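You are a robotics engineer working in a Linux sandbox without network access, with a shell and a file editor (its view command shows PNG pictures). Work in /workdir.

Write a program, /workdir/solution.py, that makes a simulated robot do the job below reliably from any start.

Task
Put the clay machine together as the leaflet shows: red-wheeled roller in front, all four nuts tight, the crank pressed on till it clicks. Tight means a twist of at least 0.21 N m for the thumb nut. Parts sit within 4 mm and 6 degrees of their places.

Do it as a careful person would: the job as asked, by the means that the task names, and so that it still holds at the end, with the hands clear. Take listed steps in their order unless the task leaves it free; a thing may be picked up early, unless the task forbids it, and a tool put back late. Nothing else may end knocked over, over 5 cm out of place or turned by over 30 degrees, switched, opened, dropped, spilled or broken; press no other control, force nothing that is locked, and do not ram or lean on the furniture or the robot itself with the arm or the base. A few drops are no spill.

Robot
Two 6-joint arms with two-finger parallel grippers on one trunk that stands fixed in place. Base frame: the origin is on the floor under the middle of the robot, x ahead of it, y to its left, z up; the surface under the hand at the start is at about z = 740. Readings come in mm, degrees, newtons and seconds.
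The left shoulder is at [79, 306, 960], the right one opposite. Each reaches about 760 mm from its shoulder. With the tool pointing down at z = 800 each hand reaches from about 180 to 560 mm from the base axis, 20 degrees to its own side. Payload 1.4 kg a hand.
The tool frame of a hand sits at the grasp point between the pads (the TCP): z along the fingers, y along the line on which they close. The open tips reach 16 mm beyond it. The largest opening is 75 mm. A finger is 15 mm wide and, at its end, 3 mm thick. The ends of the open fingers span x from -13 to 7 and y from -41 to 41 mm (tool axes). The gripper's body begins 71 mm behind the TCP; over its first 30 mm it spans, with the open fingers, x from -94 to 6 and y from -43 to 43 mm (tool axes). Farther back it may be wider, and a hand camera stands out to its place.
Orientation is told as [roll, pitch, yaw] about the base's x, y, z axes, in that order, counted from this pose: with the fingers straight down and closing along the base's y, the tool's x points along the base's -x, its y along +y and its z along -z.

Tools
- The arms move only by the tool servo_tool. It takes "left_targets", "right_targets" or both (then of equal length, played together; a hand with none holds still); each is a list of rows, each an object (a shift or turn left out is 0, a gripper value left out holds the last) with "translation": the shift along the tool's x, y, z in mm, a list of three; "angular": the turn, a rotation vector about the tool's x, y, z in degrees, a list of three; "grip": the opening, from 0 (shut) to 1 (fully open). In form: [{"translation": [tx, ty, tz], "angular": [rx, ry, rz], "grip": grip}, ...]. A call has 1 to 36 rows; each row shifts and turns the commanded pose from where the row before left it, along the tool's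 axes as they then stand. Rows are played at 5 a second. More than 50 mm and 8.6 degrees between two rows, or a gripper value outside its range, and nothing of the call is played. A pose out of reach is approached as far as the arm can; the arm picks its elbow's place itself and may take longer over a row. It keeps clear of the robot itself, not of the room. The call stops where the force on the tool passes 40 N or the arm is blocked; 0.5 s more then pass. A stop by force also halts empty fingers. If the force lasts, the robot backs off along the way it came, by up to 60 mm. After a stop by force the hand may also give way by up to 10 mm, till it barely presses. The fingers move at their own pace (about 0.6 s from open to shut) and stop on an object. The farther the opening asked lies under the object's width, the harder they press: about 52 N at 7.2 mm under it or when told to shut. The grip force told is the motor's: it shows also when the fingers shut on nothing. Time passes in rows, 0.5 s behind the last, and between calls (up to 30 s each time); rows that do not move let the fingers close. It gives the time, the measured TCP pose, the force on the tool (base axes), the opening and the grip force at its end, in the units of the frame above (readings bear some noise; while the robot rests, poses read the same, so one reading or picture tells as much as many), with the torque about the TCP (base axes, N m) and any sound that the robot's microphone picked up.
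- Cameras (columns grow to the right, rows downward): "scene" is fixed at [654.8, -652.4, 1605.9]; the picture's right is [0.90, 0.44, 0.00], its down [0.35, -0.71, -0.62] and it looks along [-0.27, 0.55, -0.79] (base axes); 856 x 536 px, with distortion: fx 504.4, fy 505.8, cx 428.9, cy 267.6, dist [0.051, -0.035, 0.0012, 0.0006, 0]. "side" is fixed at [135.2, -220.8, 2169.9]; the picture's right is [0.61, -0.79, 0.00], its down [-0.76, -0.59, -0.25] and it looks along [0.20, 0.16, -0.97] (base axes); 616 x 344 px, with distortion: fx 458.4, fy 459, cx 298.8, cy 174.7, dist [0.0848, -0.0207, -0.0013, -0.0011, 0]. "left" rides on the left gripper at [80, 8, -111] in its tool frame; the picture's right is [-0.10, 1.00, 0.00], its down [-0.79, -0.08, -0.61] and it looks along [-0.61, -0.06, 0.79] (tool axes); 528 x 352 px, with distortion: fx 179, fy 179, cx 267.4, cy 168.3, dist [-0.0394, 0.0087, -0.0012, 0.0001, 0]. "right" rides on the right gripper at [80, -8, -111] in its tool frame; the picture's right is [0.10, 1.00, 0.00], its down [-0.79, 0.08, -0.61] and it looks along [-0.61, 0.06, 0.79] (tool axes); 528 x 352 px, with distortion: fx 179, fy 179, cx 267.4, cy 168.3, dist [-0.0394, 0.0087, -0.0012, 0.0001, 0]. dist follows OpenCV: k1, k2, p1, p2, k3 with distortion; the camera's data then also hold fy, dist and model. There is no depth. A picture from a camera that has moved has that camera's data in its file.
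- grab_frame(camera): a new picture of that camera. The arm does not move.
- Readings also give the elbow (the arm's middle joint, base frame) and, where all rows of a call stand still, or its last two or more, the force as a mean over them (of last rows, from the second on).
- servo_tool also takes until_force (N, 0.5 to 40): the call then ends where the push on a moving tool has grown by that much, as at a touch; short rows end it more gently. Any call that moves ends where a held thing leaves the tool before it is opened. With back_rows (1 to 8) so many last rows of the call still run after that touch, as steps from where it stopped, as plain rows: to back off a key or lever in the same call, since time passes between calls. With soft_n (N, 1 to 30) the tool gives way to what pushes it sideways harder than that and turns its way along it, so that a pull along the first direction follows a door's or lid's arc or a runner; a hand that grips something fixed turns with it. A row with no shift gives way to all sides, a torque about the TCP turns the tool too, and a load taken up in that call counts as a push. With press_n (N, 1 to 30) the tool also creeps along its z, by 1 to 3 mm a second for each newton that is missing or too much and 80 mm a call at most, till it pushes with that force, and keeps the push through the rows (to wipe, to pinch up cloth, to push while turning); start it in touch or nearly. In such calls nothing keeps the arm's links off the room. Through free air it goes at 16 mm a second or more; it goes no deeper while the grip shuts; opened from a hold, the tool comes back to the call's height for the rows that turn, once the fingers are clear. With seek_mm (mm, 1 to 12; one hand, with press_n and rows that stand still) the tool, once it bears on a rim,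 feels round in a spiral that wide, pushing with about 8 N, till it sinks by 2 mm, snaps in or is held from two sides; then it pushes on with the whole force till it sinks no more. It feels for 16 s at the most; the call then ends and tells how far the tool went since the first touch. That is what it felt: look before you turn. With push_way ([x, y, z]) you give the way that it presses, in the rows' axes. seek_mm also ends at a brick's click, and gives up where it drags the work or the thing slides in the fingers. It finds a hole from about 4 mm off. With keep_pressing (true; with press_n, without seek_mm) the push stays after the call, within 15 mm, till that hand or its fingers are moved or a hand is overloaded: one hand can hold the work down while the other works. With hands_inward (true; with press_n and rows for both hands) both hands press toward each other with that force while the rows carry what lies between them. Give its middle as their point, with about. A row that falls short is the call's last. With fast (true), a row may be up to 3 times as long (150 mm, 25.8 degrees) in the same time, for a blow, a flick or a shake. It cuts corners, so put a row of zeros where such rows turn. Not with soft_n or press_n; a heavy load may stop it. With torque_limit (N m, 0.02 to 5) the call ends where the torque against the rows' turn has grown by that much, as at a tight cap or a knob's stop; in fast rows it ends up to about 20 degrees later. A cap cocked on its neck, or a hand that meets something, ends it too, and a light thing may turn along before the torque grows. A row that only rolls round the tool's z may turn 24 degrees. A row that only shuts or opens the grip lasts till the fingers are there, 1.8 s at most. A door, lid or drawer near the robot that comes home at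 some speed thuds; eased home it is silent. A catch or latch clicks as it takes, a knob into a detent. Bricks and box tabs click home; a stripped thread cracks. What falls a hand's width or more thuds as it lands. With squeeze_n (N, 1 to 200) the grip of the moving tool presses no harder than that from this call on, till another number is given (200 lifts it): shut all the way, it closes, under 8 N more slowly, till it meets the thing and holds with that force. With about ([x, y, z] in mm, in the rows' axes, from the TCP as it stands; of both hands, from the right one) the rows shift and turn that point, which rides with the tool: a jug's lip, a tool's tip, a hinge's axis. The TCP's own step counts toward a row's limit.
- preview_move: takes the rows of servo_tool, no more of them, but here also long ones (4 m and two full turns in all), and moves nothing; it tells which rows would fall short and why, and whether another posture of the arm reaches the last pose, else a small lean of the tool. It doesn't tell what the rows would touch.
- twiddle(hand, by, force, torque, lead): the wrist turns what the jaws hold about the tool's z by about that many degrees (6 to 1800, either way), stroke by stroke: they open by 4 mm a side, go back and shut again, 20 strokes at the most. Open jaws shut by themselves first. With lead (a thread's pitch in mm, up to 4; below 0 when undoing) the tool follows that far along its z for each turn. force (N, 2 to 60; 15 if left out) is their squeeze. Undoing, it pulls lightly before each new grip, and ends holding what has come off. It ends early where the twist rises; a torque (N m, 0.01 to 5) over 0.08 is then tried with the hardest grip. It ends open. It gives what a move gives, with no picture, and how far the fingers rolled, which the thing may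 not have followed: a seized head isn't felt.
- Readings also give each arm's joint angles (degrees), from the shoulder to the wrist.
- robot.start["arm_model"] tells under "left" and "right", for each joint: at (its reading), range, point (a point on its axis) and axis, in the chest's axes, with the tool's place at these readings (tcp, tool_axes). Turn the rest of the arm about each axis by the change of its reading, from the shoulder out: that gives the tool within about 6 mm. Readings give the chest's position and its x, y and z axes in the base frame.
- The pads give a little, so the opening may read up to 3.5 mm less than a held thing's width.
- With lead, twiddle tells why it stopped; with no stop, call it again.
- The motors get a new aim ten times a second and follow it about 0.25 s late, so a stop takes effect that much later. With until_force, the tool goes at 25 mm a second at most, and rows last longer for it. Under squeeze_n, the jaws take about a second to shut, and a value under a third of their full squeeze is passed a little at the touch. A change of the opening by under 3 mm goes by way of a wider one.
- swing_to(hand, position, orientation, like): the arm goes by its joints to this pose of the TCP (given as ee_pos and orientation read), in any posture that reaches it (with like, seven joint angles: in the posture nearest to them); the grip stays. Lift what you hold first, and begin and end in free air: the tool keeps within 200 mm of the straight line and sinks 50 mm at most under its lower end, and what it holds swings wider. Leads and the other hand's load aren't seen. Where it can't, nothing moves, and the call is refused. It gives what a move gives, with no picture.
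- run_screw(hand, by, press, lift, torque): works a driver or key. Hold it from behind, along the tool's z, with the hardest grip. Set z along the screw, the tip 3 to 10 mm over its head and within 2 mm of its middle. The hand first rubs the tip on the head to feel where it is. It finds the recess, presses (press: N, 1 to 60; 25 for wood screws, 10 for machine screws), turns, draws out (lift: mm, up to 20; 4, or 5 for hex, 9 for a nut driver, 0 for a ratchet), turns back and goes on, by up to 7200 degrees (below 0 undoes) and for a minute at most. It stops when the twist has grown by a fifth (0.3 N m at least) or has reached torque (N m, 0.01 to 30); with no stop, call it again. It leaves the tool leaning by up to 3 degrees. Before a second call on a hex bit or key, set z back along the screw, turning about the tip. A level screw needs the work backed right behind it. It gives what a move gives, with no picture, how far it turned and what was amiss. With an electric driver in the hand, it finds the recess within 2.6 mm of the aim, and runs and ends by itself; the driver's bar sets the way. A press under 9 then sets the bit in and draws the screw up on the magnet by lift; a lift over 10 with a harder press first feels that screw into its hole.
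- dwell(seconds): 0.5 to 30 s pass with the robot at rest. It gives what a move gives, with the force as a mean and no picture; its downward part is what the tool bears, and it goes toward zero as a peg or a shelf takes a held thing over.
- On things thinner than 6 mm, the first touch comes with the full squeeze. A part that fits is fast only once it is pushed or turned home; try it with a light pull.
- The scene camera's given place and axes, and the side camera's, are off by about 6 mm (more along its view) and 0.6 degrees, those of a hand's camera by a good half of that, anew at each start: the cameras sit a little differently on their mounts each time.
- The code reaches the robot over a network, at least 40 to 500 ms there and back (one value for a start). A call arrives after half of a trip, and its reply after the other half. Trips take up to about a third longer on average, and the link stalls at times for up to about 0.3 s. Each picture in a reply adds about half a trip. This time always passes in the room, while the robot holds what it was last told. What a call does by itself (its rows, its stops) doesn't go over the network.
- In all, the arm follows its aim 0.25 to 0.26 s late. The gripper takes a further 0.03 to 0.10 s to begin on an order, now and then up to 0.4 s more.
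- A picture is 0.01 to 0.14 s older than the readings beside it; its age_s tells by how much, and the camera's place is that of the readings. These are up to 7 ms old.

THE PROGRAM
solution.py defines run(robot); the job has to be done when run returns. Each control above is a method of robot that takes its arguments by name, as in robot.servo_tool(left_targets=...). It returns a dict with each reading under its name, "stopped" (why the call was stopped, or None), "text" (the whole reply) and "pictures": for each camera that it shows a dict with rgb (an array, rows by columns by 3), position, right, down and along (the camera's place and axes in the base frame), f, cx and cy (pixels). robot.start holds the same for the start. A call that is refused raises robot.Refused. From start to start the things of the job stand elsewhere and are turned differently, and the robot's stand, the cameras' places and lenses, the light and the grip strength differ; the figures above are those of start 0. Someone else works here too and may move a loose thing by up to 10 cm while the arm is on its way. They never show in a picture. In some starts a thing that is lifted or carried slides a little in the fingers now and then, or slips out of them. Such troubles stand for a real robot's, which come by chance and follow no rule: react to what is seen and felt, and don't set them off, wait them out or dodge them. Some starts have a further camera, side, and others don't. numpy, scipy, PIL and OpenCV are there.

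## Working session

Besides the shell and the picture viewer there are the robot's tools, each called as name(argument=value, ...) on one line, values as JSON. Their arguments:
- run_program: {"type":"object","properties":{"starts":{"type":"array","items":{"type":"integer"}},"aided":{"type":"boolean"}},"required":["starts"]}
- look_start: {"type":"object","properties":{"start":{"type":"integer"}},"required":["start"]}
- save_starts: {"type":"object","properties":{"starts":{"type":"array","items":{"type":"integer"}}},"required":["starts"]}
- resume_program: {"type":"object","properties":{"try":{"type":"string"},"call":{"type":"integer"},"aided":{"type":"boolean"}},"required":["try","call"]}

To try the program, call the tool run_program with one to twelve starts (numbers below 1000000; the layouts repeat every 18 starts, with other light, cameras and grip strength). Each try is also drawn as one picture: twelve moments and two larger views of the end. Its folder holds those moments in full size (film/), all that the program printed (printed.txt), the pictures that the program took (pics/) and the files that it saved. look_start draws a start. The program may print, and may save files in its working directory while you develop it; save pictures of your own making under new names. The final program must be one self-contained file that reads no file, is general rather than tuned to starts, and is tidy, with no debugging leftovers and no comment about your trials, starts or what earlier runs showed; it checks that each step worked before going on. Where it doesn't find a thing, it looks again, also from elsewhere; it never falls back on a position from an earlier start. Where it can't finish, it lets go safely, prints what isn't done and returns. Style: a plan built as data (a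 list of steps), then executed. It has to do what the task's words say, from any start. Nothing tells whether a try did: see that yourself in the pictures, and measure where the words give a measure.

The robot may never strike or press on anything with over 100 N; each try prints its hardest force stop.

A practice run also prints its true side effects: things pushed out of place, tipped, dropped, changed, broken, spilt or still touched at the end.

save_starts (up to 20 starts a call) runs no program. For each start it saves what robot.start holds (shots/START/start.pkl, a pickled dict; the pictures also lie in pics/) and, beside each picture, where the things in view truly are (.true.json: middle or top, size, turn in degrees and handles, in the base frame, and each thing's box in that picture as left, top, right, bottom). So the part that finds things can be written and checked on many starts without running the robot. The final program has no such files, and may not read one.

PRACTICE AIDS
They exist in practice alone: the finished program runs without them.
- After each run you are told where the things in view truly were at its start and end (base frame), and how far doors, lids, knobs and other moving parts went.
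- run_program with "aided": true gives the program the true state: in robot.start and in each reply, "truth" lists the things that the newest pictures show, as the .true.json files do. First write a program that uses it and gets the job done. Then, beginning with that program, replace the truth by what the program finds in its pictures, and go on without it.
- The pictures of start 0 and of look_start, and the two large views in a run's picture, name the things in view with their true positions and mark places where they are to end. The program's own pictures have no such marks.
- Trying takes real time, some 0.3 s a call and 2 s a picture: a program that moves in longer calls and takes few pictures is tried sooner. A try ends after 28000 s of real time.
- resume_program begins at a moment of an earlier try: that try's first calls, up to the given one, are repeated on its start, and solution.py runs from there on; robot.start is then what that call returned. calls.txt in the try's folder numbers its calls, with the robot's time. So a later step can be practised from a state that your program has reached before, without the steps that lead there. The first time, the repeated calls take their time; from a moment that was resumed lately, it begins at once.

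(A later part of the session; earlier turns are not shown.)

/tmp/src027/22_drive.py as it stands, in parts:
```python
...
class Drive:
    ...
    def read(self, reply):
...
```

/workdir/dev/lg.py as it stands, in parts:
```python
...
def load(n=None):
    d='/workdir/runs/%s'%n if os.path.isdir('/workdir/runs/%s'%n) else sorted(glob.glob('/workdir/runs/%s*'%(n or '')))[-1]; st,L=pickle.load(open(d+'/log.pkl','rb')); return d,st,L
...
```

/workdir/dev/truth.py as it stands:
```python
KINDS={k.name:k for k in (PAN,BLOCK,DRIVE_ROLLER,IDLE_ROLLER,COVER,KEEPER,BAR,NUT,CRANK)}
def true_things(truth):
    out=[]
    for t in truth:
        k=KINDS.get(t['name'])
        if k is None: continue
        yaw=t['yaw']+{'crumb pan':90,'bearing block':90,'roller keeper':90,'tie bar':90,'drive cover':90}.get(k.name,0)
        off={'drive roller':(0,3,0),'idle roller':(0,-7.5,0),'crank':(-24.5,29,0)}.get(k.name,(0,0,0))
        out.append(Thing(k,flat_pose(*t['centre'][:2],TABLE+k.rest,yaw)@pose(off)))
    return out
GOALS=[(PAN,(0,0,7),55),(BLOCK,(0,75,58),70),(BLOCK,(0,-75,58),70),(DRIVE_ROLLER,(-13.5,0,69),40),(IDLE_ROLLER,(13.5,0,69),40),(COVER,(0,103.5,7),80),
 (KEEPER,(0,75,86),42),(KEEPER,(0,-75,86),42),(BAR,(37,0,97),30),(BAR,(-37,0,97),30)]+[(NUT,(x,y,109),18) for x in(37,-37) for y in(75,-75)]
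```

```bash
cd /workdir; cat > /tmp/t6.py <<'EOF'
exec(open('/workdir/dev/lg.py').read())
d,st,L=load('033_start407')
for r in L[150:]:
    k=[(t['centre'],t['yaw'],t['tilt']) for t in r.get('truth',[]) if t['name']=='roller keeper' and t['centre'][0]<600]
    s=''
    if 'touch' in r: s='touch %s %s %.1f'%(r['touch'][0].round(1),r['touch'][1].round(1),r['touch'][2])
    if 'seat' in r: s='seat %s'%(r['seat'][1]*[1,1,1,57,57,57]).round(1)
    if 'load' in r: s='load %.2f %d %s %s %s'%(r['load'][1],r['load'][2],(r['load'][4]*[1,1,1,57,57,57]).round(1),r['load'][5],np.round(r['load'][6]))
    if 'seen' in r: s='seen %.2f %s'%(r['part'][1],(r['seen']*[1,1,1,57,57,57]).round(1))
    if 'miss' in r: s='miss %s'%r['miss'].round(1)
    if r['call']!='swing_to': print(r['n'],r['call'][:5],r.get('left_width'),k,s,r.get('stopped') or '')
EOF
python /tmp/t6.py | cut -c1-200
```

```text
151 servo 45.3 [([312.0, 495.0, 752.0], 168.0, 0)]  
152 grab_ None [([312.0, 495.0, 752.0], 168.0, 0)]  
153 servo 45.3 [([312.0, 495.0, 752.0], 168.0, 0)] miss [ 1.1 -0.3  0.7] 
154 servo 21.0 [([312.0, 495.0, 752.0], 168.0, 0)]  
155 servo 21.0 [([312.0, 495.0, 752.0], 168.0, 0)]  
157 servo 21.0 [([312.0, 495.0, 752.0], 168.0, 0)]  
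158 servo 21.0 [([312.0, 495.0, 752.0], 168.0, 0)]  
159 grab_ None [([312.0, 495.0, 752.0], 168.0, 0)] load 0.62 181 [ 0.3  0.5 -0.   0.4 -0.2 -0.4] False [76. 81.] 
160 servo 21.0 [([312.0, 495.0, 752.0], 168.0, 0)] touch [0 0] [ 0.5 -1.4  1.1] 0.0 
161 servo 21.0 [([312.0, 495.0, 752.0], 168.0, 0)] seat [ 0.4 -0.5 48.7 -0.1 -0.2  0.2] 
162 servo 21.0 [([312.0, 495.0, 752.0], 168.0, 0)] seat [ 0.3  0.2 31.5  0.1 -0.1 -0.2] 
163 servo 21.0 [([312.0, 495.0, 752.0], 168.0, 0)] seat [ 0.7 -0.4 14.1 -0.1 -0.1  0.2] 
164 servo 21.0 [([312.0, 495.0, 752.0], 168.0, 0)] seat [ 1.6 -0.8 -0.4 -0.1 -0.3  0.1] 
165 servo 21.0 [([312.0, 495.0, 752.0], 168.0, 0)]  
166 servo 28.1 [([312.0, 495.0, 752.0], 168.0, 0)]  
167 servo 28.1 [([312.0, 495.0, 752.0], 168.0, 0)]  
168 grab_ None [([312.0, 495.0, 752.0], 168.0, 0)] seen 0.70 [ 0.6  0.2 -1.4 -0.1  0.   0.4] 
170 servo 42.1 [([312.0, 495.0, 752.0], 168.0, 0)]  
171 grab_ None [([312.0, 495.0, 752.0], 168.0, 0)]  
172 servo 42.1 [([312.0, 495.0, 752.0], 168.0, 0)]  
173 grab_ None [([312.0, 495.0, 752.0], 168.0, 0)]  
174 servo 42.1 [([312.0, 495.0, 752.0], 168.0, 0)] miss [-0.  -0.8 -0.1] 
175 servo 17.0 [([312.0, 495.0, 752.0], 168.0, 0)]  
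176 servo 17.0 [([312.0, 495.0, 797.0], 168.0, 0)]  
178 servo 17.0 [([509.0, 215.0, 888.0], 90.0, 0)]  
179 grab_ None [([509.0, 215.0, 888.0], 90.0, 0)] load 0.79 95 [-0.1 -0.1  0.4 -0.1 -0.1  0.2] False [56. 57.] 
180 servo 17.0 [([511.0, 215.0, 859.0], 90.0, 0)] touch [0. 0.] [ 1.5  0.6 -6.4] 0.3 
181 servo 17.0 [([511.0, 215.0, 851.0], 90.0, 0)] seat [ 0.2  0.4  4.2 -0.1 -0.4  0.1] 
182 servo 17.0 [([511.0, 215.0, 851.0], 90.0, 0)] seat [ 0.2  0.2  4.2 -0.1 -0.4  0.1] 
183 servo 17.0 [([511.0, 215.0, 850.0], 90.0, 0)] seat [ 0.1  0.4  3.9 -0.1 -0.3  0.1] 
184 servo 17.0 [([511.0, 215.0, 850.0], 90.0, 0)] seat [ 0.1  0.1  3.8 -0.1 -0.3  0. ] 
185 servo 17.0 [([511.0, 215.0, 850.0], 90.0, 0)]  
186 servo 24.2 [([511.0, 215.0, 850.0], 90.0, 0)]  
187 servo 24.2 [([511.0, 215.0, 850.0], 90.0, 0)]  
188 grab_ None [([511.0, 215.0, 850.0], 90.0, 0)] seen 0.69 [-0.2  1.6 25.7  0.9  1.2 -0.3] 
190 servo 3.9 [([511.0, 215.0, 850.0], 90.0, 0)]  
191 servo 3.9 [([511.0, 215.0, 850.0], 90.0, 0)]  
192 servo 3.9 [([511.0, 215.0, 850.0], 90.0, 0)]  
193 grab_ None [([511.0, 215.0, 850.0], 90.0, 0)] seen 0.71 [-0.3  1.  24.5  0.5  1.  -0.4] 
195 servo 28.1 [([511.0, 215.0, 850.0], 90.0, 0)]  
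196 servo 28.1 [([511.0, 215.0, 850.0], 90.0, 0)] miss [0.5 0.  1.5] 
197 servo 17.0 [([511.0, 216.0, 850.0], 90.0, 0)]  
198 servo 17.0 [([509.0, 216.0, 870.0], 90.0, 1)]  
200 servo 17.0 [([513.0, 216.0, 885.0], 90.0, 0)]  
201 grab_ None [([513.0, 216.0, 885.0], 90.0, 0)] load 0.77 93 [ 0.4  0.2 -0.1  0.1  0.4 -0.1] False [53. 54.] 
202 servo 17.0 [([511.0, 215.0, 855.0], 90.0, 1)] touch [0. 0.] [-0.1 -0.2 -9.2] 0.2 
203 servo 17.0 [([511.0, 215.0, 850.0], 90.0, 0)] seat [ 0.4  0.  13.7 -0.2 -0.3  0.2] 
204 servo 17.0 [([511.0, 215.0, 850.0], 90.0, 0)] seat [ 0.4 -0.  13.5 -0.2 -0.4  0.2] 
205 servo 17.0 [([511.0, 215.0, 850.0], 90.0, 0)] seat [ 0.5  0.2 13.5 -0.2 -0.4  0.2] 
206 servo 17.0 [([511.0, 215.0, 850.0], 90.0, 0)] seat [ 0.3  0.4 13.4 -0.1 -0.3  0.2] 
207 servo 17.0 [([511.0, 215.0, 850.0], 90.0, 0)]  
208 servo 23.8 [([511.0, 215.0, 850.0], 90.0, 0)]  
209 servo 23.8 [([511.0, 215.0, 850.0], 90.0, 0)]  
210 grab_ None [([511.0, 215.0, 850.0], 90.0, 0)] seen 0.71 [-0.2  0.7 24.4  0.6  0.9  0.1] 
212 servo 3.7 [([511.0, 215.0, 850.0], 90.0, 0)]  
213 servo 3.7 [([511.0, 215.0, 850.0], 90.0, 0)]  
214 servo 3.7 [([511.0, 215.0, 850.0], 90.0, 0)]  
215 grab_ None [([511.0, 215.0, 850.0], 90.0, 0)] seen 0.69 [-0.5  0.7 25.1  0.8  1.3 -0.1] 
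217 servo 27.9 [([511.0, 215.0, 850.0], 90.0, 0)]  
218 servo 27.9 [([511.0, 215.0, 850.0], 90.0, 0)] miss [ 1.  -0.2  0.6] 
219 servo 17.0 [([511.0, 216.0, 851.0], 90.0, 0)]  
220 servo 17.0 [([510.0, 216.0, 870.0], 90.0, 1)]  
222 servo 17.0 [([511.0, 215.0, 883.0], 90.0, 0)]  
223 grab_ None [([511.0, 215.0, 883.0], 90.0, 0)] load 0.75 95 [ 0.5  0.1 -0.1 -0.   0.3  0.2] False [52. 54.] 
224 servo 17.0 [([511.0, 216.0, 856.0], 90.0, 1)] touch [0. 0.] [ 0.   0.4 -8.5] 0.2 
225 servo 17.0 [([511.0, 215.0, 850.0], 90.0, 0)] seat [ 0.6 -0.2 12.  -0.2 -0.4  0.2] 
226 servo 17.0 [([511.0, 215.0, 850.0], 90.0, 0)] seat [ 0.6 -0.1 12.  -0.2 -0.4  0.2] 
227 servo 17.0 [([511.0, 215.0, 850.0], 90.0, 0)] seat [ 0.5 -0.2 11.8 -0.1 -0.3  0.1] 
228 servo 17.0 [([511.0, 215.0, 850.0], 90.0, 0)] seat [ 0.4 -0.  11.6 -0.1 -0.2  0.1] 
229 servo 17.0 [([511.0, 215.0, 850.0], 90.0, 0)]  
230 servo 24.0 [([511.0, 215.0, 850.0], 90.0, 0)]  
231 servo 24.0 [([511.0, 215.0, 850.0], 90.0, 0)]  
232 grab_ None [([511.0, 215.0, 850.0], 90.0, 0)] seen 0.73 [-0.1  0.7 24.7  0.4  0.8 -0.2] 
234 servo 4.0 [([511.0, 215.0, 850.0], 90.0, 0)]  
235 servo 4.0 [([511.0, 215.0, 850.0], 90.0, 0)]  
236 servo 4.0 [([511.0, 215.0, 850.0], 90.0, 0)]  
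237 grab_ None [([511.0, 215.0, 850.0], 90.0, 0)] seen 0.72 [-0.2  0.7 24.7  0.7  1.2 -0.2] 
239 servo 27.9 [([511.0, 215.0, 850.0], 90.0, 0)]  
240 servo 27.9 [([511.0, 215.0, 850.0], 90.0, 0)] miss [ 0.  -0.4  0.4] 
241 servo 17.0 [([511.0, 215.0, 850.0], 90.0, 0)]  
242 servo 17.0 [([511.0, 215.0, 871.0], 90.0, 1)]  
244 servo 17.0 [([511.0, 216.0, 882.0], 90.0, 0)]  
245 grab_ None [([511.0, 215.0, 882.0], 90.0, 0)] load 0.77 91 [ 0.5  0.1 -0.1 -0.   0.4 -0. ] False [51. 55.] 
246 servo 17.0 [([511.0, 216.0, 857.0], 90.0, 0)] touch [0. 0.] [ 0.3  0.2 -7.6] 0.2 
247 servo 17.0 [([511.0, 216.0, 850.0], 90.0, 0)] seat [ 0.5 -0.2 13.  -0.1 -0.1  0.1] 
248 servo 17.0 [([511.0, 215.0, 850.0], 90.0, 0)] seat [ 0.5 -0.2 12.6 -0.1 -0.1  0.1] 
249 servo 17.0 [([511.0, 215.0, 850.0], 90.0, 0)] seat [ 0.3 -0.4 12.5 -0.  -0.   0.1] 
250 servo 17.0 [([511.0, 215.0, 850.0], 90.0, 0)] seat [ 0.4  0.2 12.5 -0.1 -0.   0.1] 
251 servo 17.0 [([511.0, 215.0, 850.0], 90.0, 0)]  
252 servo 24.1 [([511.0, 215.0, 850.0], 90.0, 0)]  
253 servo 24.1 [([511.0, 215.0, 850.0], 90.0, 0)]  
254 grab_ None [([511.0, 215.0, 850.0], 90.0, 0)] seen 0.74 [-0.1  0.7 24.9  0.6  1.  -0.2] 
256 servo 4.0 [([511.0, 215.0, 850.0], 90.0, 0)]  
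257 servo 4.0 [([511.0, 215.0, 850.0], 90.0, 0)]  
258 servo 4.0 [([511.0, 215.0, 850.0], 90.0, 0)]  
259 grab_ None [([511.0, 215.0, 850.0], 90.0, 0)] seen 0.72 [-0.3  0.6 24.7  0.4  1.  -0.1] 
261 servo 4.0 [([511.0, 215.0, 850.0], 90.0, 0)]  
262 grab_ None [([511.0, 215.0, 850.0], 90.0, 0)]  
263 grab_ None [([511.0, 215.0, 850.0], 90.0, 0)]  
```

```bash
cd /workdir; cat > /tmp/t7.py <<'EOF'
exec(open('/workdir/dev/lg.py').read())
import glob
for f in sorted(glob.glob('runs/02*/log.pkl'))+glob.glob('runs/033*/log.pkl'):
    st,L=pickle.load(open(f,'rb')); seen=[]
    for r in L:
        for t in r.get('truth',[]):
            if t['name']=='drive cover' and 795<t['centre'][2]<812:
                k=(tuple(t['centre']),t['yaw'],t['tilt'],tuple(t['foot_top_z']))
                if not seen or seen[-1][1]!=k: seen.append((r['n'],k))
    if seen: print(f,seen[:6])
EOF
python /tmp/t7.py | cut -c1-600; python -c "
from PIL import Image
im=Image.open('/workdir/runs/033_start404/film.png'); print(im.size)"
```

```text
runs/020_start16/log.pkl [(131, ((510.0, 93.0, 808.0), -90.0, 0, (757.0, 860.0))), (132, ((510.0, 93.0, 800.0), -90.0, 0, (748.0, 851.0))), (134, ((510.0, 93.0, 799.0), -90.0, 0, (748.0, 851.0))), (156, ((510.0, 95.0, 800.0), -90.0, 2, (748.0, 852.0))), (157, ((510.0, 93.0, 799.0), -90.0, 0, (748.0, 851.0)))]
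runs/021_start16/log.pkl [(137, ((510.0, 92.0, 799.0), -90.0, 0, (748.0, 851.0))), (155, ((510.0, 92.0, 800.0), -90.0, 0, (748.0, 851.0))), (156, ((510.0, 94.0, 799.0), -90.0, 0, (748.0, 851.0)))]
runs/022_start16/log.pkl [(216, ((510.0, 94.0, 799.0), -90.0, 0, (748.0, 851.0)))]
runs/023_start16/log.pkl [(137, ((510.0, 92.0, 799.0), -90.0, 0, (748.0, 851.0)))]
runs/027_start10/log.pkl [(166, ((509.0, 143.0, 800.0), -90.0, 0, (748.0, 852.0))), (168, ((509.0, 143.0, 799.0), -90.0, 0, (748.0, 851.0))), (198, ((509.0, 143.0, 800.0), -90.0, 0, (748.0, 851.0))), (199, ((510.0, 144.0, 799.0), -90.0, 0, (748.0, 851.0)))]
runs/033_start407/log.pkl [(164, ((509.0, 244.0, 800.0), -90.0, 0, (748.0, 851.0))), (166, ((509.0, 244.0, 799.0), -90.0, 0, (748.0, 851.0)))]
(1280, 1000)
```

View /workdir/runs/033_start404/film.png

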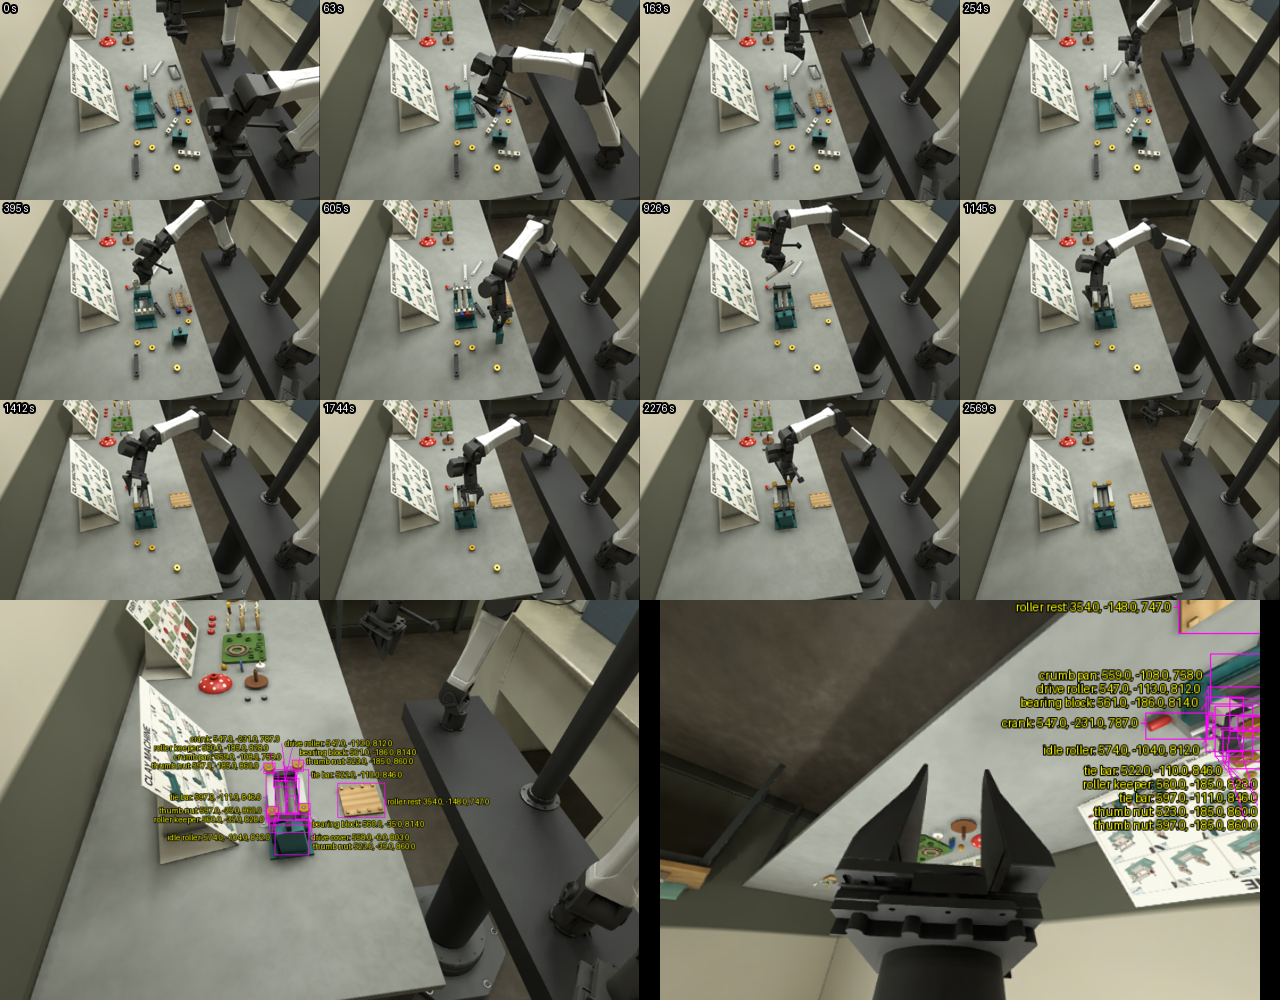

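```bash
cd /workdir; ls; ls src dev; wc -l src/*
```

```text
dev
pics
runs
shots
solution.py
src
start0
v
dev:
a2.py
base.py
cal.pkl
cam.py
cmd.py
crank.py
d1.py
d2.py
d3.py
drop.py
e1.py
e2.py
e3.py
e4.py
e5.py
e6.py
e7.py
e8.py
ed.py
elb.py
env.py
f1.py
f2.py
f3.py
f4.py
f5.py
f6.py
f7.py
f8.py
final.py
frames.json
g1.py
g2.py
g3.py
g4.py
h1.py
h2.py
harness.py
leaf.py
lg.py
loc.py
mk.sh
mock.py
p3.py
p4.py
p5.py
p6.py
p7.py
pan.py
pan2.py
perr.py
q1.py
q10.py
q2.py
q3.py
q4.py
q5.py
q6.py
q7.py
q8.py
q9.py
r1.py
r2.py
replay.py
rp.py
shapes0.py
show.py
slips.py
stock.py
strokes.py
sv.py
t.py
t1.py
t2.py
tch.py
touch.py
tr.py
true16.pkl
truth.py
views.txt
x0.py
x1.py
x2.py
x3.py
x4.py
x5.py
x6.py
x7.py
x8.py
x9.py
zoom.py

src:
00_head.py
10_geometry.py
20_linkage.py
22_drive.py
25_shapes.py
27_parts.py
30_view.py
32_calibration.py
35_finding.py
40_hand.py
45_grasps.py
50_bench.py
60_handling.py
65_nuts.py
70_crank.py
80_plan.py
     9 src/00_head.py
   230 src/10_geometry.py
    71 src/20_linkage.py
   112 src/22_drive.py
   125 src/25_shapes.py
   122 src/27_parts.py
   201 src/30_view.py
    77 src/32_calibration.py
   183 src/35_finding.py
   129 src/40_hand.py
   203 src/45_grasps.py
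   302 src/50_bench.py
   341 src/60_handling.py
    99 src/65_nuts.py
    81 src/70_crank.py
   108 src/80_plan.py
  2393 total
```

```bash
cd /workdir; cat src/60_handling.py
```

```text
# ---------------------------------------------------------------- taking and setting down

def come_down(hand, way, within=3.0):
    """Brings the open fingers down around a part, again and again until they stand right."""
    aim = way.tool
    hand.glide(aim, pace=6, opening=way.opening)
    for _ in range(3):
        miss = hand.tool()[:3, 3] - way.tool[:3, 3]
        hand.robot.note(miss=miss)  # dev
        if np.hypot(*miss[:2]) < within and -3 < miss[2] < 1.5:
            break
        aim = shifted(aim, -0.6 * np.clip(miss, -4, 4))
        hand.move(lifted(aim, 12), aim, pace=5, free=False)


def close_on(hand, thing, grip, way):
    """Comes down around a part and shuts the fingers on it."""
    come_down(hand, way)
    width = hand.jaws(0)
    if not grip.width - 4 < width < grip.width + 3:
        hand.jaws(way.opening)
        raise Setback(f"the fingers closed to {width:.0f} mm on the {thing.kind.name}")
    tool, hold = hand.tool(), pose(grip.spot + 5 * EZ, turn(EZ, grip.azimuth))
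    lying, across = way.place @ hold, tool[:3, 1]
    along = unit(np.cross(across, EZ))
    squared = np.c_[along, across, np.cross(along, across)] if grip.width < WIDE else lying[:3, :3]
    centred = lying[:3, 3] - across * ((lying[:3, 3] - tool[:3, 3]) @ across)
    thing.place = pose(centred, squared) @ inverse(hold)
    hand.grasped = hand.held = inverse(tool) @ thing.place
    hand.load, hand.grip, hand.drive.weight = thing, grip, thing.kind.weight


def approach(bench, hand, thing, grip):
    """Comes over a lying part and looks at it twice on the way down; gives the way to take it."""
    way, looks, seen = Way(), 0, False
    for _ in range(6):
        before, way = way, way_to_take(hand, thing, grip, bench.others(thing), way.tool)
        if way.tool is None:
            break
        if looks and angle_between(before.tool, way.tool) > 25:
            looks = 0
        if looks == 2:
            return way
        camera_height = (way.tool @ inverse(hand.mount) - way.tool)[2, 3]
        move, height = (hand.glide, np.clip(95 - camera_height, 28, 66)) if looks else (hand.travel, 75)
        move(hand.within_reach(lifted(way.tool, height)), opening=way.opening)
        view = bench.observe(hand)
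        seen = bench.locate(hand, view, thing, spread([2, 2, 0.5], [0.5, 0.5, 1]) if seen else spread([9, 9, 1], [0.5, 0.5, 4]))
        if seen is False:
            bench.lose(thing, view, upset=False)
            raise Setback(f"the {thing.kind.name} is not where it was")
        looks += 1
    raise Setback(f"the {thing.kind.name} cannot be taken as planned")


def take(bench, trip):
    """Picks a part up from where it lies."""
    hand, thing = trip.hand, trip.thing
    bench.robot.tag = "take " + thing.kind.name  # dev
    bench.make_way(hand)
    way = approach(bench, hand, thing, trip.grip)
    try:
        close_on(hand, thing, trip.grip, way)
    except Setback:
        hand.rise(60)
        bench.lose(thing, bench.observe(hand))
        raise
    hand.rise(45)
    if hand.drive.width < trip.grip.width - 4:
        raise Setback(f"the {thing.kind.name} has slipped out of the fingers")


def release(hand, place, wider=7.0):
    """Stops pressing, and opens the fingers a little."""
    thing, hand.load, hand.drive.weight = hand.load, None, 0.0
    thing.place = place
    hand.drive.relax()
    hand.jaws(hand.drive.width + wider)


def let_go(hand, place, wider=7.0):
    release(hand, place, wider)
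    hand.rise(70)


def hover(bench, hand, place):
    """Brings the held part to a place in the air, and makes sure how it is held."""
    hand.travel(hand.within_reach(place @ inverse(hand.held)))
    if not bench.check_load(hand, bench.observe(hand)):
        raise Setback(f"the {hand.load.kind.name} does not sit in the fingers as it should")


def lay_down(bench, hand, spot):
    bench.robot.tag = "lay"  # dev
    hand.travel(hand.within_reach(lifted(spot, 40) @ inverse(hand.held)))
    bench.check_load(hand, bench.observe(hand))
    hand.move(hand.within_reach(lifted(spot, -3) @ inverse(hand.held), shift=False), pace=5, free=False)
    let_go(hand, bench.lying(hand.load.kind, hand.load_place()), 16)


def free_hands(bench):
    """Lays back what a hand still holds, and looks for what it has lost."""
    for hand in bench.hands:
        thing = hand.load
        if thing is not None and hand.jaws(0) > hand.grip.width - 4:
            lay_down(bench, hand, thing.place)
        elif thing is not None:
            let_go(hand, hand.load_place(), 40)
            bench.lose(thing, bench.observe(hand))


def tip_over(bench, hand):
    """Sets a fallen part down past its balance, and draws the fingers out from under it."""
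    thing, others = hand.load, bench.others()
    bench.robot.tag = "tip"  # dev
    way = way_to_tip(hand, thing, hand.grip, free_spots(thing, others, bench.ground), others)
    if way.tool is None:
        raise Setback(f"the {thing.kind.name} cannot be turned as planned")
    hand.travel(hand.within_reach(lifted(way.tool, 35)))
    bench.check_load(hand, bench.observe(hand))
    hand.move(lifted(way.place, -7) @ inverse(hand.held), pace=4, free=False)
    bench.robot.note(tipped=(way.place, hand.load_place()))  # dev
    thing.unsure, tipped = True, hand.load_place()
    release(hand, lying_around(thing.kind, carry(tipped, thing.kind.shape.middle), yaw_of(tipped)), 9)
    hand.move(hand.tool() @ pose((0, 0, -35)), pace=4, free=False)
    hand.rise(70)


def choose_trip(bench, step):
    """The best first trip among all loose parts of the step's kind; one that has fallen over comes first."""
    kind, seat = step.kind, step.place(bench)
    loose = [thing for thing in bench.things if thing.kind.part is kind and not thing.fitted]
    if not loose:
        raise Setback(f"no {kind.name} is to be seen")
    for thing in loose:
        if thing.unsure:
            bench.examine(thing)
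        if thing.kind.tips:
            others = bench.others(thing)
            spots = free_spots(thing, others, bench.ground)
            trip = plan_trip(bench, thing, thing.kind.holds, lambda hand, grip: way_to_tip(hand, thing, grip, spots, others).cost)
            if trip.cost < IMPOSSIBLE:
                return trip
    setting = cache(lambda hand, grip: step.way(bench, hand, grip).cost)
    for makeshift in (False, True):
        trips = [plan_trip(bench, thing, thing.kind.holds + thing.kind.makeshifts * makeshift, setting)
                 for thing in loose if not thing.kind.tips]
        trip = min(trips, key=lambda trip: trip.cost + trip.thing.distance(seat) / 1000, default=Trip(np.inf))
        if trip.cost < 7 or not kind.makeshifts:
            break
    if trip.cost > IMPOSSIBLE:
        bench.look_afresh()
        raise Setback(f"no hand can bring the {kind.name} to its place")
    return trip


def fetch(bench, step):
    """Gets a part into a hand that can fit it, if need be by way of the table; gives the hand and how it goes on."""
    for _ in range(8):
        bench.search([step.kind])
        trip = bench.trip = choose_trip(bench, step)
        bench.robot.say(step.name, trip.thing.kind.name, trip.hand.side, "cost %.1f" % trip.cost, "az", trip.grip.azimuth, "pitch", trip.grip.pitch, trip.grip.spot, None if trip.spot is None else six(trip.spot))  # dev
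        take(bench, trip)
        hand = trip.hand
        if trip.spot is not None:
            lay_down(bench, hand, trip.spot)
        elif trip.thing.kind.tips:
            tip_over(bench, hand)
        else:
            hand.grip = replace(trip.grip, tool=inverse(hand.held))
            way = step.way(bench, hand, hand.grip)
            if way.tool is None:
                break
            bench.robot.tag = "set " + step.kind.name  # dev
            return hand, way
    raise Setback(f"the {step.kind.name} cannot be brought to its place as planned")


# ---------------------------------------------------------------- fitting parts into the machine

def find_way_in(bench, hand, mouth, axes=np.eye(3), size=np.zeros(2), catch=1.4):
    """Brings the held part against the mouth of a close fit, touch by touch, until it sinks in.

    The part goes in against the third of the axes (machine axes); along the first two, where it has the half
    lengths size, it must come within catch millimetres of the mouth. Each touch on the rim makes the spots around
    it less likely.
    """
    axes = bench.frame.place[:3, :3] @ axes
    out, lever, bounds = axes[:, 2], np.radians(max(size.max() - 10, 0)), np.where(size > 40, 9, 5.5)
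    spots = lattice(*(span(bound, 0.4) for bound in bounds))
    sight = axes[:, :2].T @ (mouth @ inverse(hand.held) @ inverse(hand.mount))[:3, 2]
    depth = 1.2 + 3 * np.sin(np.radians(hand.grip.pitch)) ** 4
    doubt = np.linalg.inv(0.8 ** 2 * np.eye(2) + depth ** 2 * np.outer(sight, sight))
    chances = (1 + np.einsum("ni,ij,nj->n", spots, doubt, spots) / 4) ** -3
    caught = np.exp(-0.5 * ((spots[:, None] - spots) ** 2).sum(2) / np.hypot(0.6 * catch, 0.5) ** 2)
    drift, twist, rim = np.zeros(2), 0.0, -1.0

    def landing():
        return axes.T @ (hand.load_place() - mouth)[:3, 3]

    for touch in range(30):
        wanted = spots[(caught @ chances).argmax()]
        swivel = (0, 0.6, -0.6)[touch % 3] * (touch >= 12)
        aim = pose(mouth[:3, 3] + axes[:, :2] @ (wanted - drift), turn(out, swivel - twist) @ mouth[:3, :3]) @ inverse(hand.held)
        hand.glide(shifted(aim, 9 * out), shifted(aim, -10 * out), pace=4, free=False)
        landed = landing()
        askew = np.degrees(rotvec(hand.load_place()[:3, :3] @ mouth[:3, :3].T) @ out) - swivel
        bench.robot.note(touch=(wanted, landed, askew))  # dev
        deep, rim = np.clip(rim - 6, -6, -4), max(rim, landed[2])
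        if deep < landed[2] < -1.6:
            hand.glide(shifted(aim, -19 * out), pace=4, free=False)
            bench.robot.note(touch=(wanted, landing(), askew))  # dev
        sunk = landing()[2] < deep
        if sunk and np.linalg.norm(landing()[:2] / bounds) < 1:
            return shifted(mouth, axes[:, :2] @ landing()[:2])
        fair = 0.85 * np.exp(-(lever * askew / catch) ** 2)
        chances = chances * (1 - fair * np.exp(-(((spots - landed[:2]) ** 2).sum(1) / catch ** 2) ** 2))
        drift += 0.5 * np.clip(landed[:2] - wanted, -3, 3)
        twist += 0.4 * np.clip(askew, -1, 1)
        if sunk or touch % 4 == 3:
            hand.glide(shifted(hand.tool(), (14 - landing()[2]) * out), free=False)
            bench.check_load(hand, bench.observe(hand))
    raise Setback(f"the {hand.load.kind.name} does not go in")


def onto_studs(bench, hand, step, goal):
    """Starts a part on its studs; gives its goal as it was felt."""
    return lifted(find_way_in(bench, hand, lifted(goal, step.entry), size=step.kind.shape.high[:2]), -step.entry)


def into_slots(bench, hand, step, goal):
    """Starts a roller between the blocks: one end first and against its block, then the other."""
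    mouth, along, back = lifted(goal, step.entry), bench.frame.place[:3, 1], inverse(hand.held)
    tilts = {end: pose(mouth[:3, 3], turn(bench.frame.place[:3, 0], -5 * end) @ mouth[:3, :3]) @ back for end in (1, -1)}
    end = min(tilts, key=lambda end: hand.strain(lifted(tilts[end], 10)))
    clear = shifted(tilts[end], -2.5 * end * along)
    hand.glide(lifted(clear, 16), clear, pace=4, free=False)
    bench.robot.note(touch=(np.zeros(2), as_six(inverse(mouth) @ hand.load_place())[:3], end))  # dev
    level = shifted(mouth, 3 * end * along)
    hand.glide(shifted(tilts[end], 4 * end * along), lifted(level, -9) @ back, pace=3, free=False)
    bench.robot.note(touch=(np.zeros(2), as_six(inverse(mouth) @ hand.load_place())[:3], end))  # dev
    return goal


def into_bay(bench, hand, step, goal):
    """Starts a part that has room around it, trying to each side if it lands on a rim; gives the goal to aim at."""
    drift = np.zeros(3)
    for side in ((0, 0, 0), (0, 0, 0), (0, 4, 0), (0, -4, 0), (4, 0, 0), (-4, 0, 0), (0, 0, 0)):
        aim = shifted(goal, bench.frame.place[:3, :3] @ side - drift)
        mouth = lifted(aim, step.entry - 16)
        hand.glide(*(place @ inverse(hand.held) for place in (lifted(mouth, 28), mouth)), pace=6, free=False)
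        miss = (hand.load_place() - mouth)[:3, 3] - drift
        bench.robot.note(touch=(np.array(side[:2]), miss, 0))  # dev
        if miss[2] < 9:
            return shifted(aim, -0.6 * np.clip(miss, -2, 2) * (1, 1, 0))
        drift += 0.7 * np.clip(miss, -5, 5) * (1, 1, 0)
        hand.glide(lifted(goal, step.entry + 20) @ inverse(hand.held), free=False)
        bench.check_load(hand, bench.observe(hand))
    raise Setback(f"the {hand.load.kind.name} does not go in")


def low_side(bench, goal):
    """The direction, across the machine, in which a part that is held at a tilt hangs lower."""
    across = bench.frame.place[:3, 0]
    return across * np.copysign(1, goal[:3, 2] @ across)


def onto_rail(bench, hand, step, goal):
    """The pan's rails leave it next to no play, so it is set down on one of them, to be pushed in from there."""
    return into_bay(bench, hand, step, shifted(goal, 5 * low_side(bench, goal) + 5 * EZ))


def shove(hand, tool, side):
    """Pushes the pan off its rail with the finger on that side, until the other rail stops it."""
    tips = carry(tool, gripper_points(round(hand.drive.width)))[:, 2].min()
    tool = lifted(tool, TABLE + PLATE_TOP + 10 - tips)
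    hand.glide(shifted(tool, -17 * side), pace=3, free=False)
    hand.robot.note(touch=(side[:2], (hand.tool() - tool)[:3, 3], 0))  # dev
    hand.glide(tool, pace=4, free=False)


def release_height(bench, hand, goal):
    """How high above its goal the part must be for the fingers to open without touching anything, the cover least."""
    points = carry(goal @ inverse(hand.held), gripper_points(round(hand.grip.width + 5)))
    return next((height for height in range(22) if all(
        other.gap(points + height * EZ) > (3.5 if other.kind is COVER else 0.3) for other in bench.others())), 22)


def lower(hand, goal, press):
    """Slides the held part down to its goal in stages, easing off where it binds; aims press mm below it."""
    stalls = 0
    while stalls < 3 and (left := (hand.load_place() - goal)[2, 3]) > 1.5:
        heights = [left + 5] * bool(stalls) + [max(left - 18, -press)]
        hand.glide(*(lifted(goal, height) @ inverse(hand.held) for height in heights), pace=5, free=False)
        stalls = stalls + 1 if left - (hand.load_place() - goal)[2, 3] < min(5, left / 2) else 0
        hand.robot.note(seat=(goal[2, 3] - TABLE, as_six(inverse(goal) @ hand.load_place())))  # dev


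def press_down(hand, kind, way, height):
    """Pushes a part that sticks at a height on its studs down with the shut fingertips."""
    tool = lifted(way.tool, kind.top - hand.grip.spot[2])
    hand.travel(hand.within_reach(lifted(tool, height + 15)), opening=4)
    hand.move(lifted(tool, -3), pace=3, free=False)
    hand.rise(70)


def sits(offset, most):
    return abs(offset[:3, 3]).max() < most and tilt_of(offset) < 3.5


def set_in(bench, step):
    """Brings a part down to its seat, lets go of it and sees that it lies right; if not, it lifts it out and starts over."""
    hand, way = fetch(bench, step)
    thing, grip = hand.load, hand.grip
    above = lifted(way.tool, step.entry + 12)
    for _ in range(4):
        if hand.load is None:
            again = Way(0, shifted(way.tool, way.place[:3, :3] @ offset[:3, 3]), way.place @ offset, grip.width + 10)
            hand.travel(hand.within_reach(lifted(again.tool, 30)), opening=again.opening)
            close_on(hand, thing, grip, again)
            hand.move(above, free=False)
        goal = way.tool @ inverse(grip.tool)
        hover(bench, hand, lifted(goal, step.entry + 20))
        with hand.way_out(above):
            goal = step.start(bench, hand, step, goal)
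            height = release_height(bench, hand, goal)
            lower(hand, lifted(goal, height), 1 if height else 4)
        heights = np.arange(8, (hand.load_place() - way.place)[2, 3] + 8, 8)
        perches = step.perches or [pose((0, 0, height)) for height in heights]
        release(hand, way.place, 10 if thing.kind is PAN else 7)
        if thing.kind is PAN:
            shove(hand, way.tool, low_side(bench, goal))
        hand.rise(70)
        offset = bench.inspect(hand, thing, perches)
        if step.start is onto_studs and not sits(offset, 3) and offset[2, 3] < step.entry - 6:
            press_down(hand, thing.kind, way, offset[2, 3])
            offset = bench.inspect(hand, thing, perches)
        if sits(offset, 4):
            thing.fitted = True
            return
    raise Failure(f"the {thing.kind.name} does not settle in its place")
```

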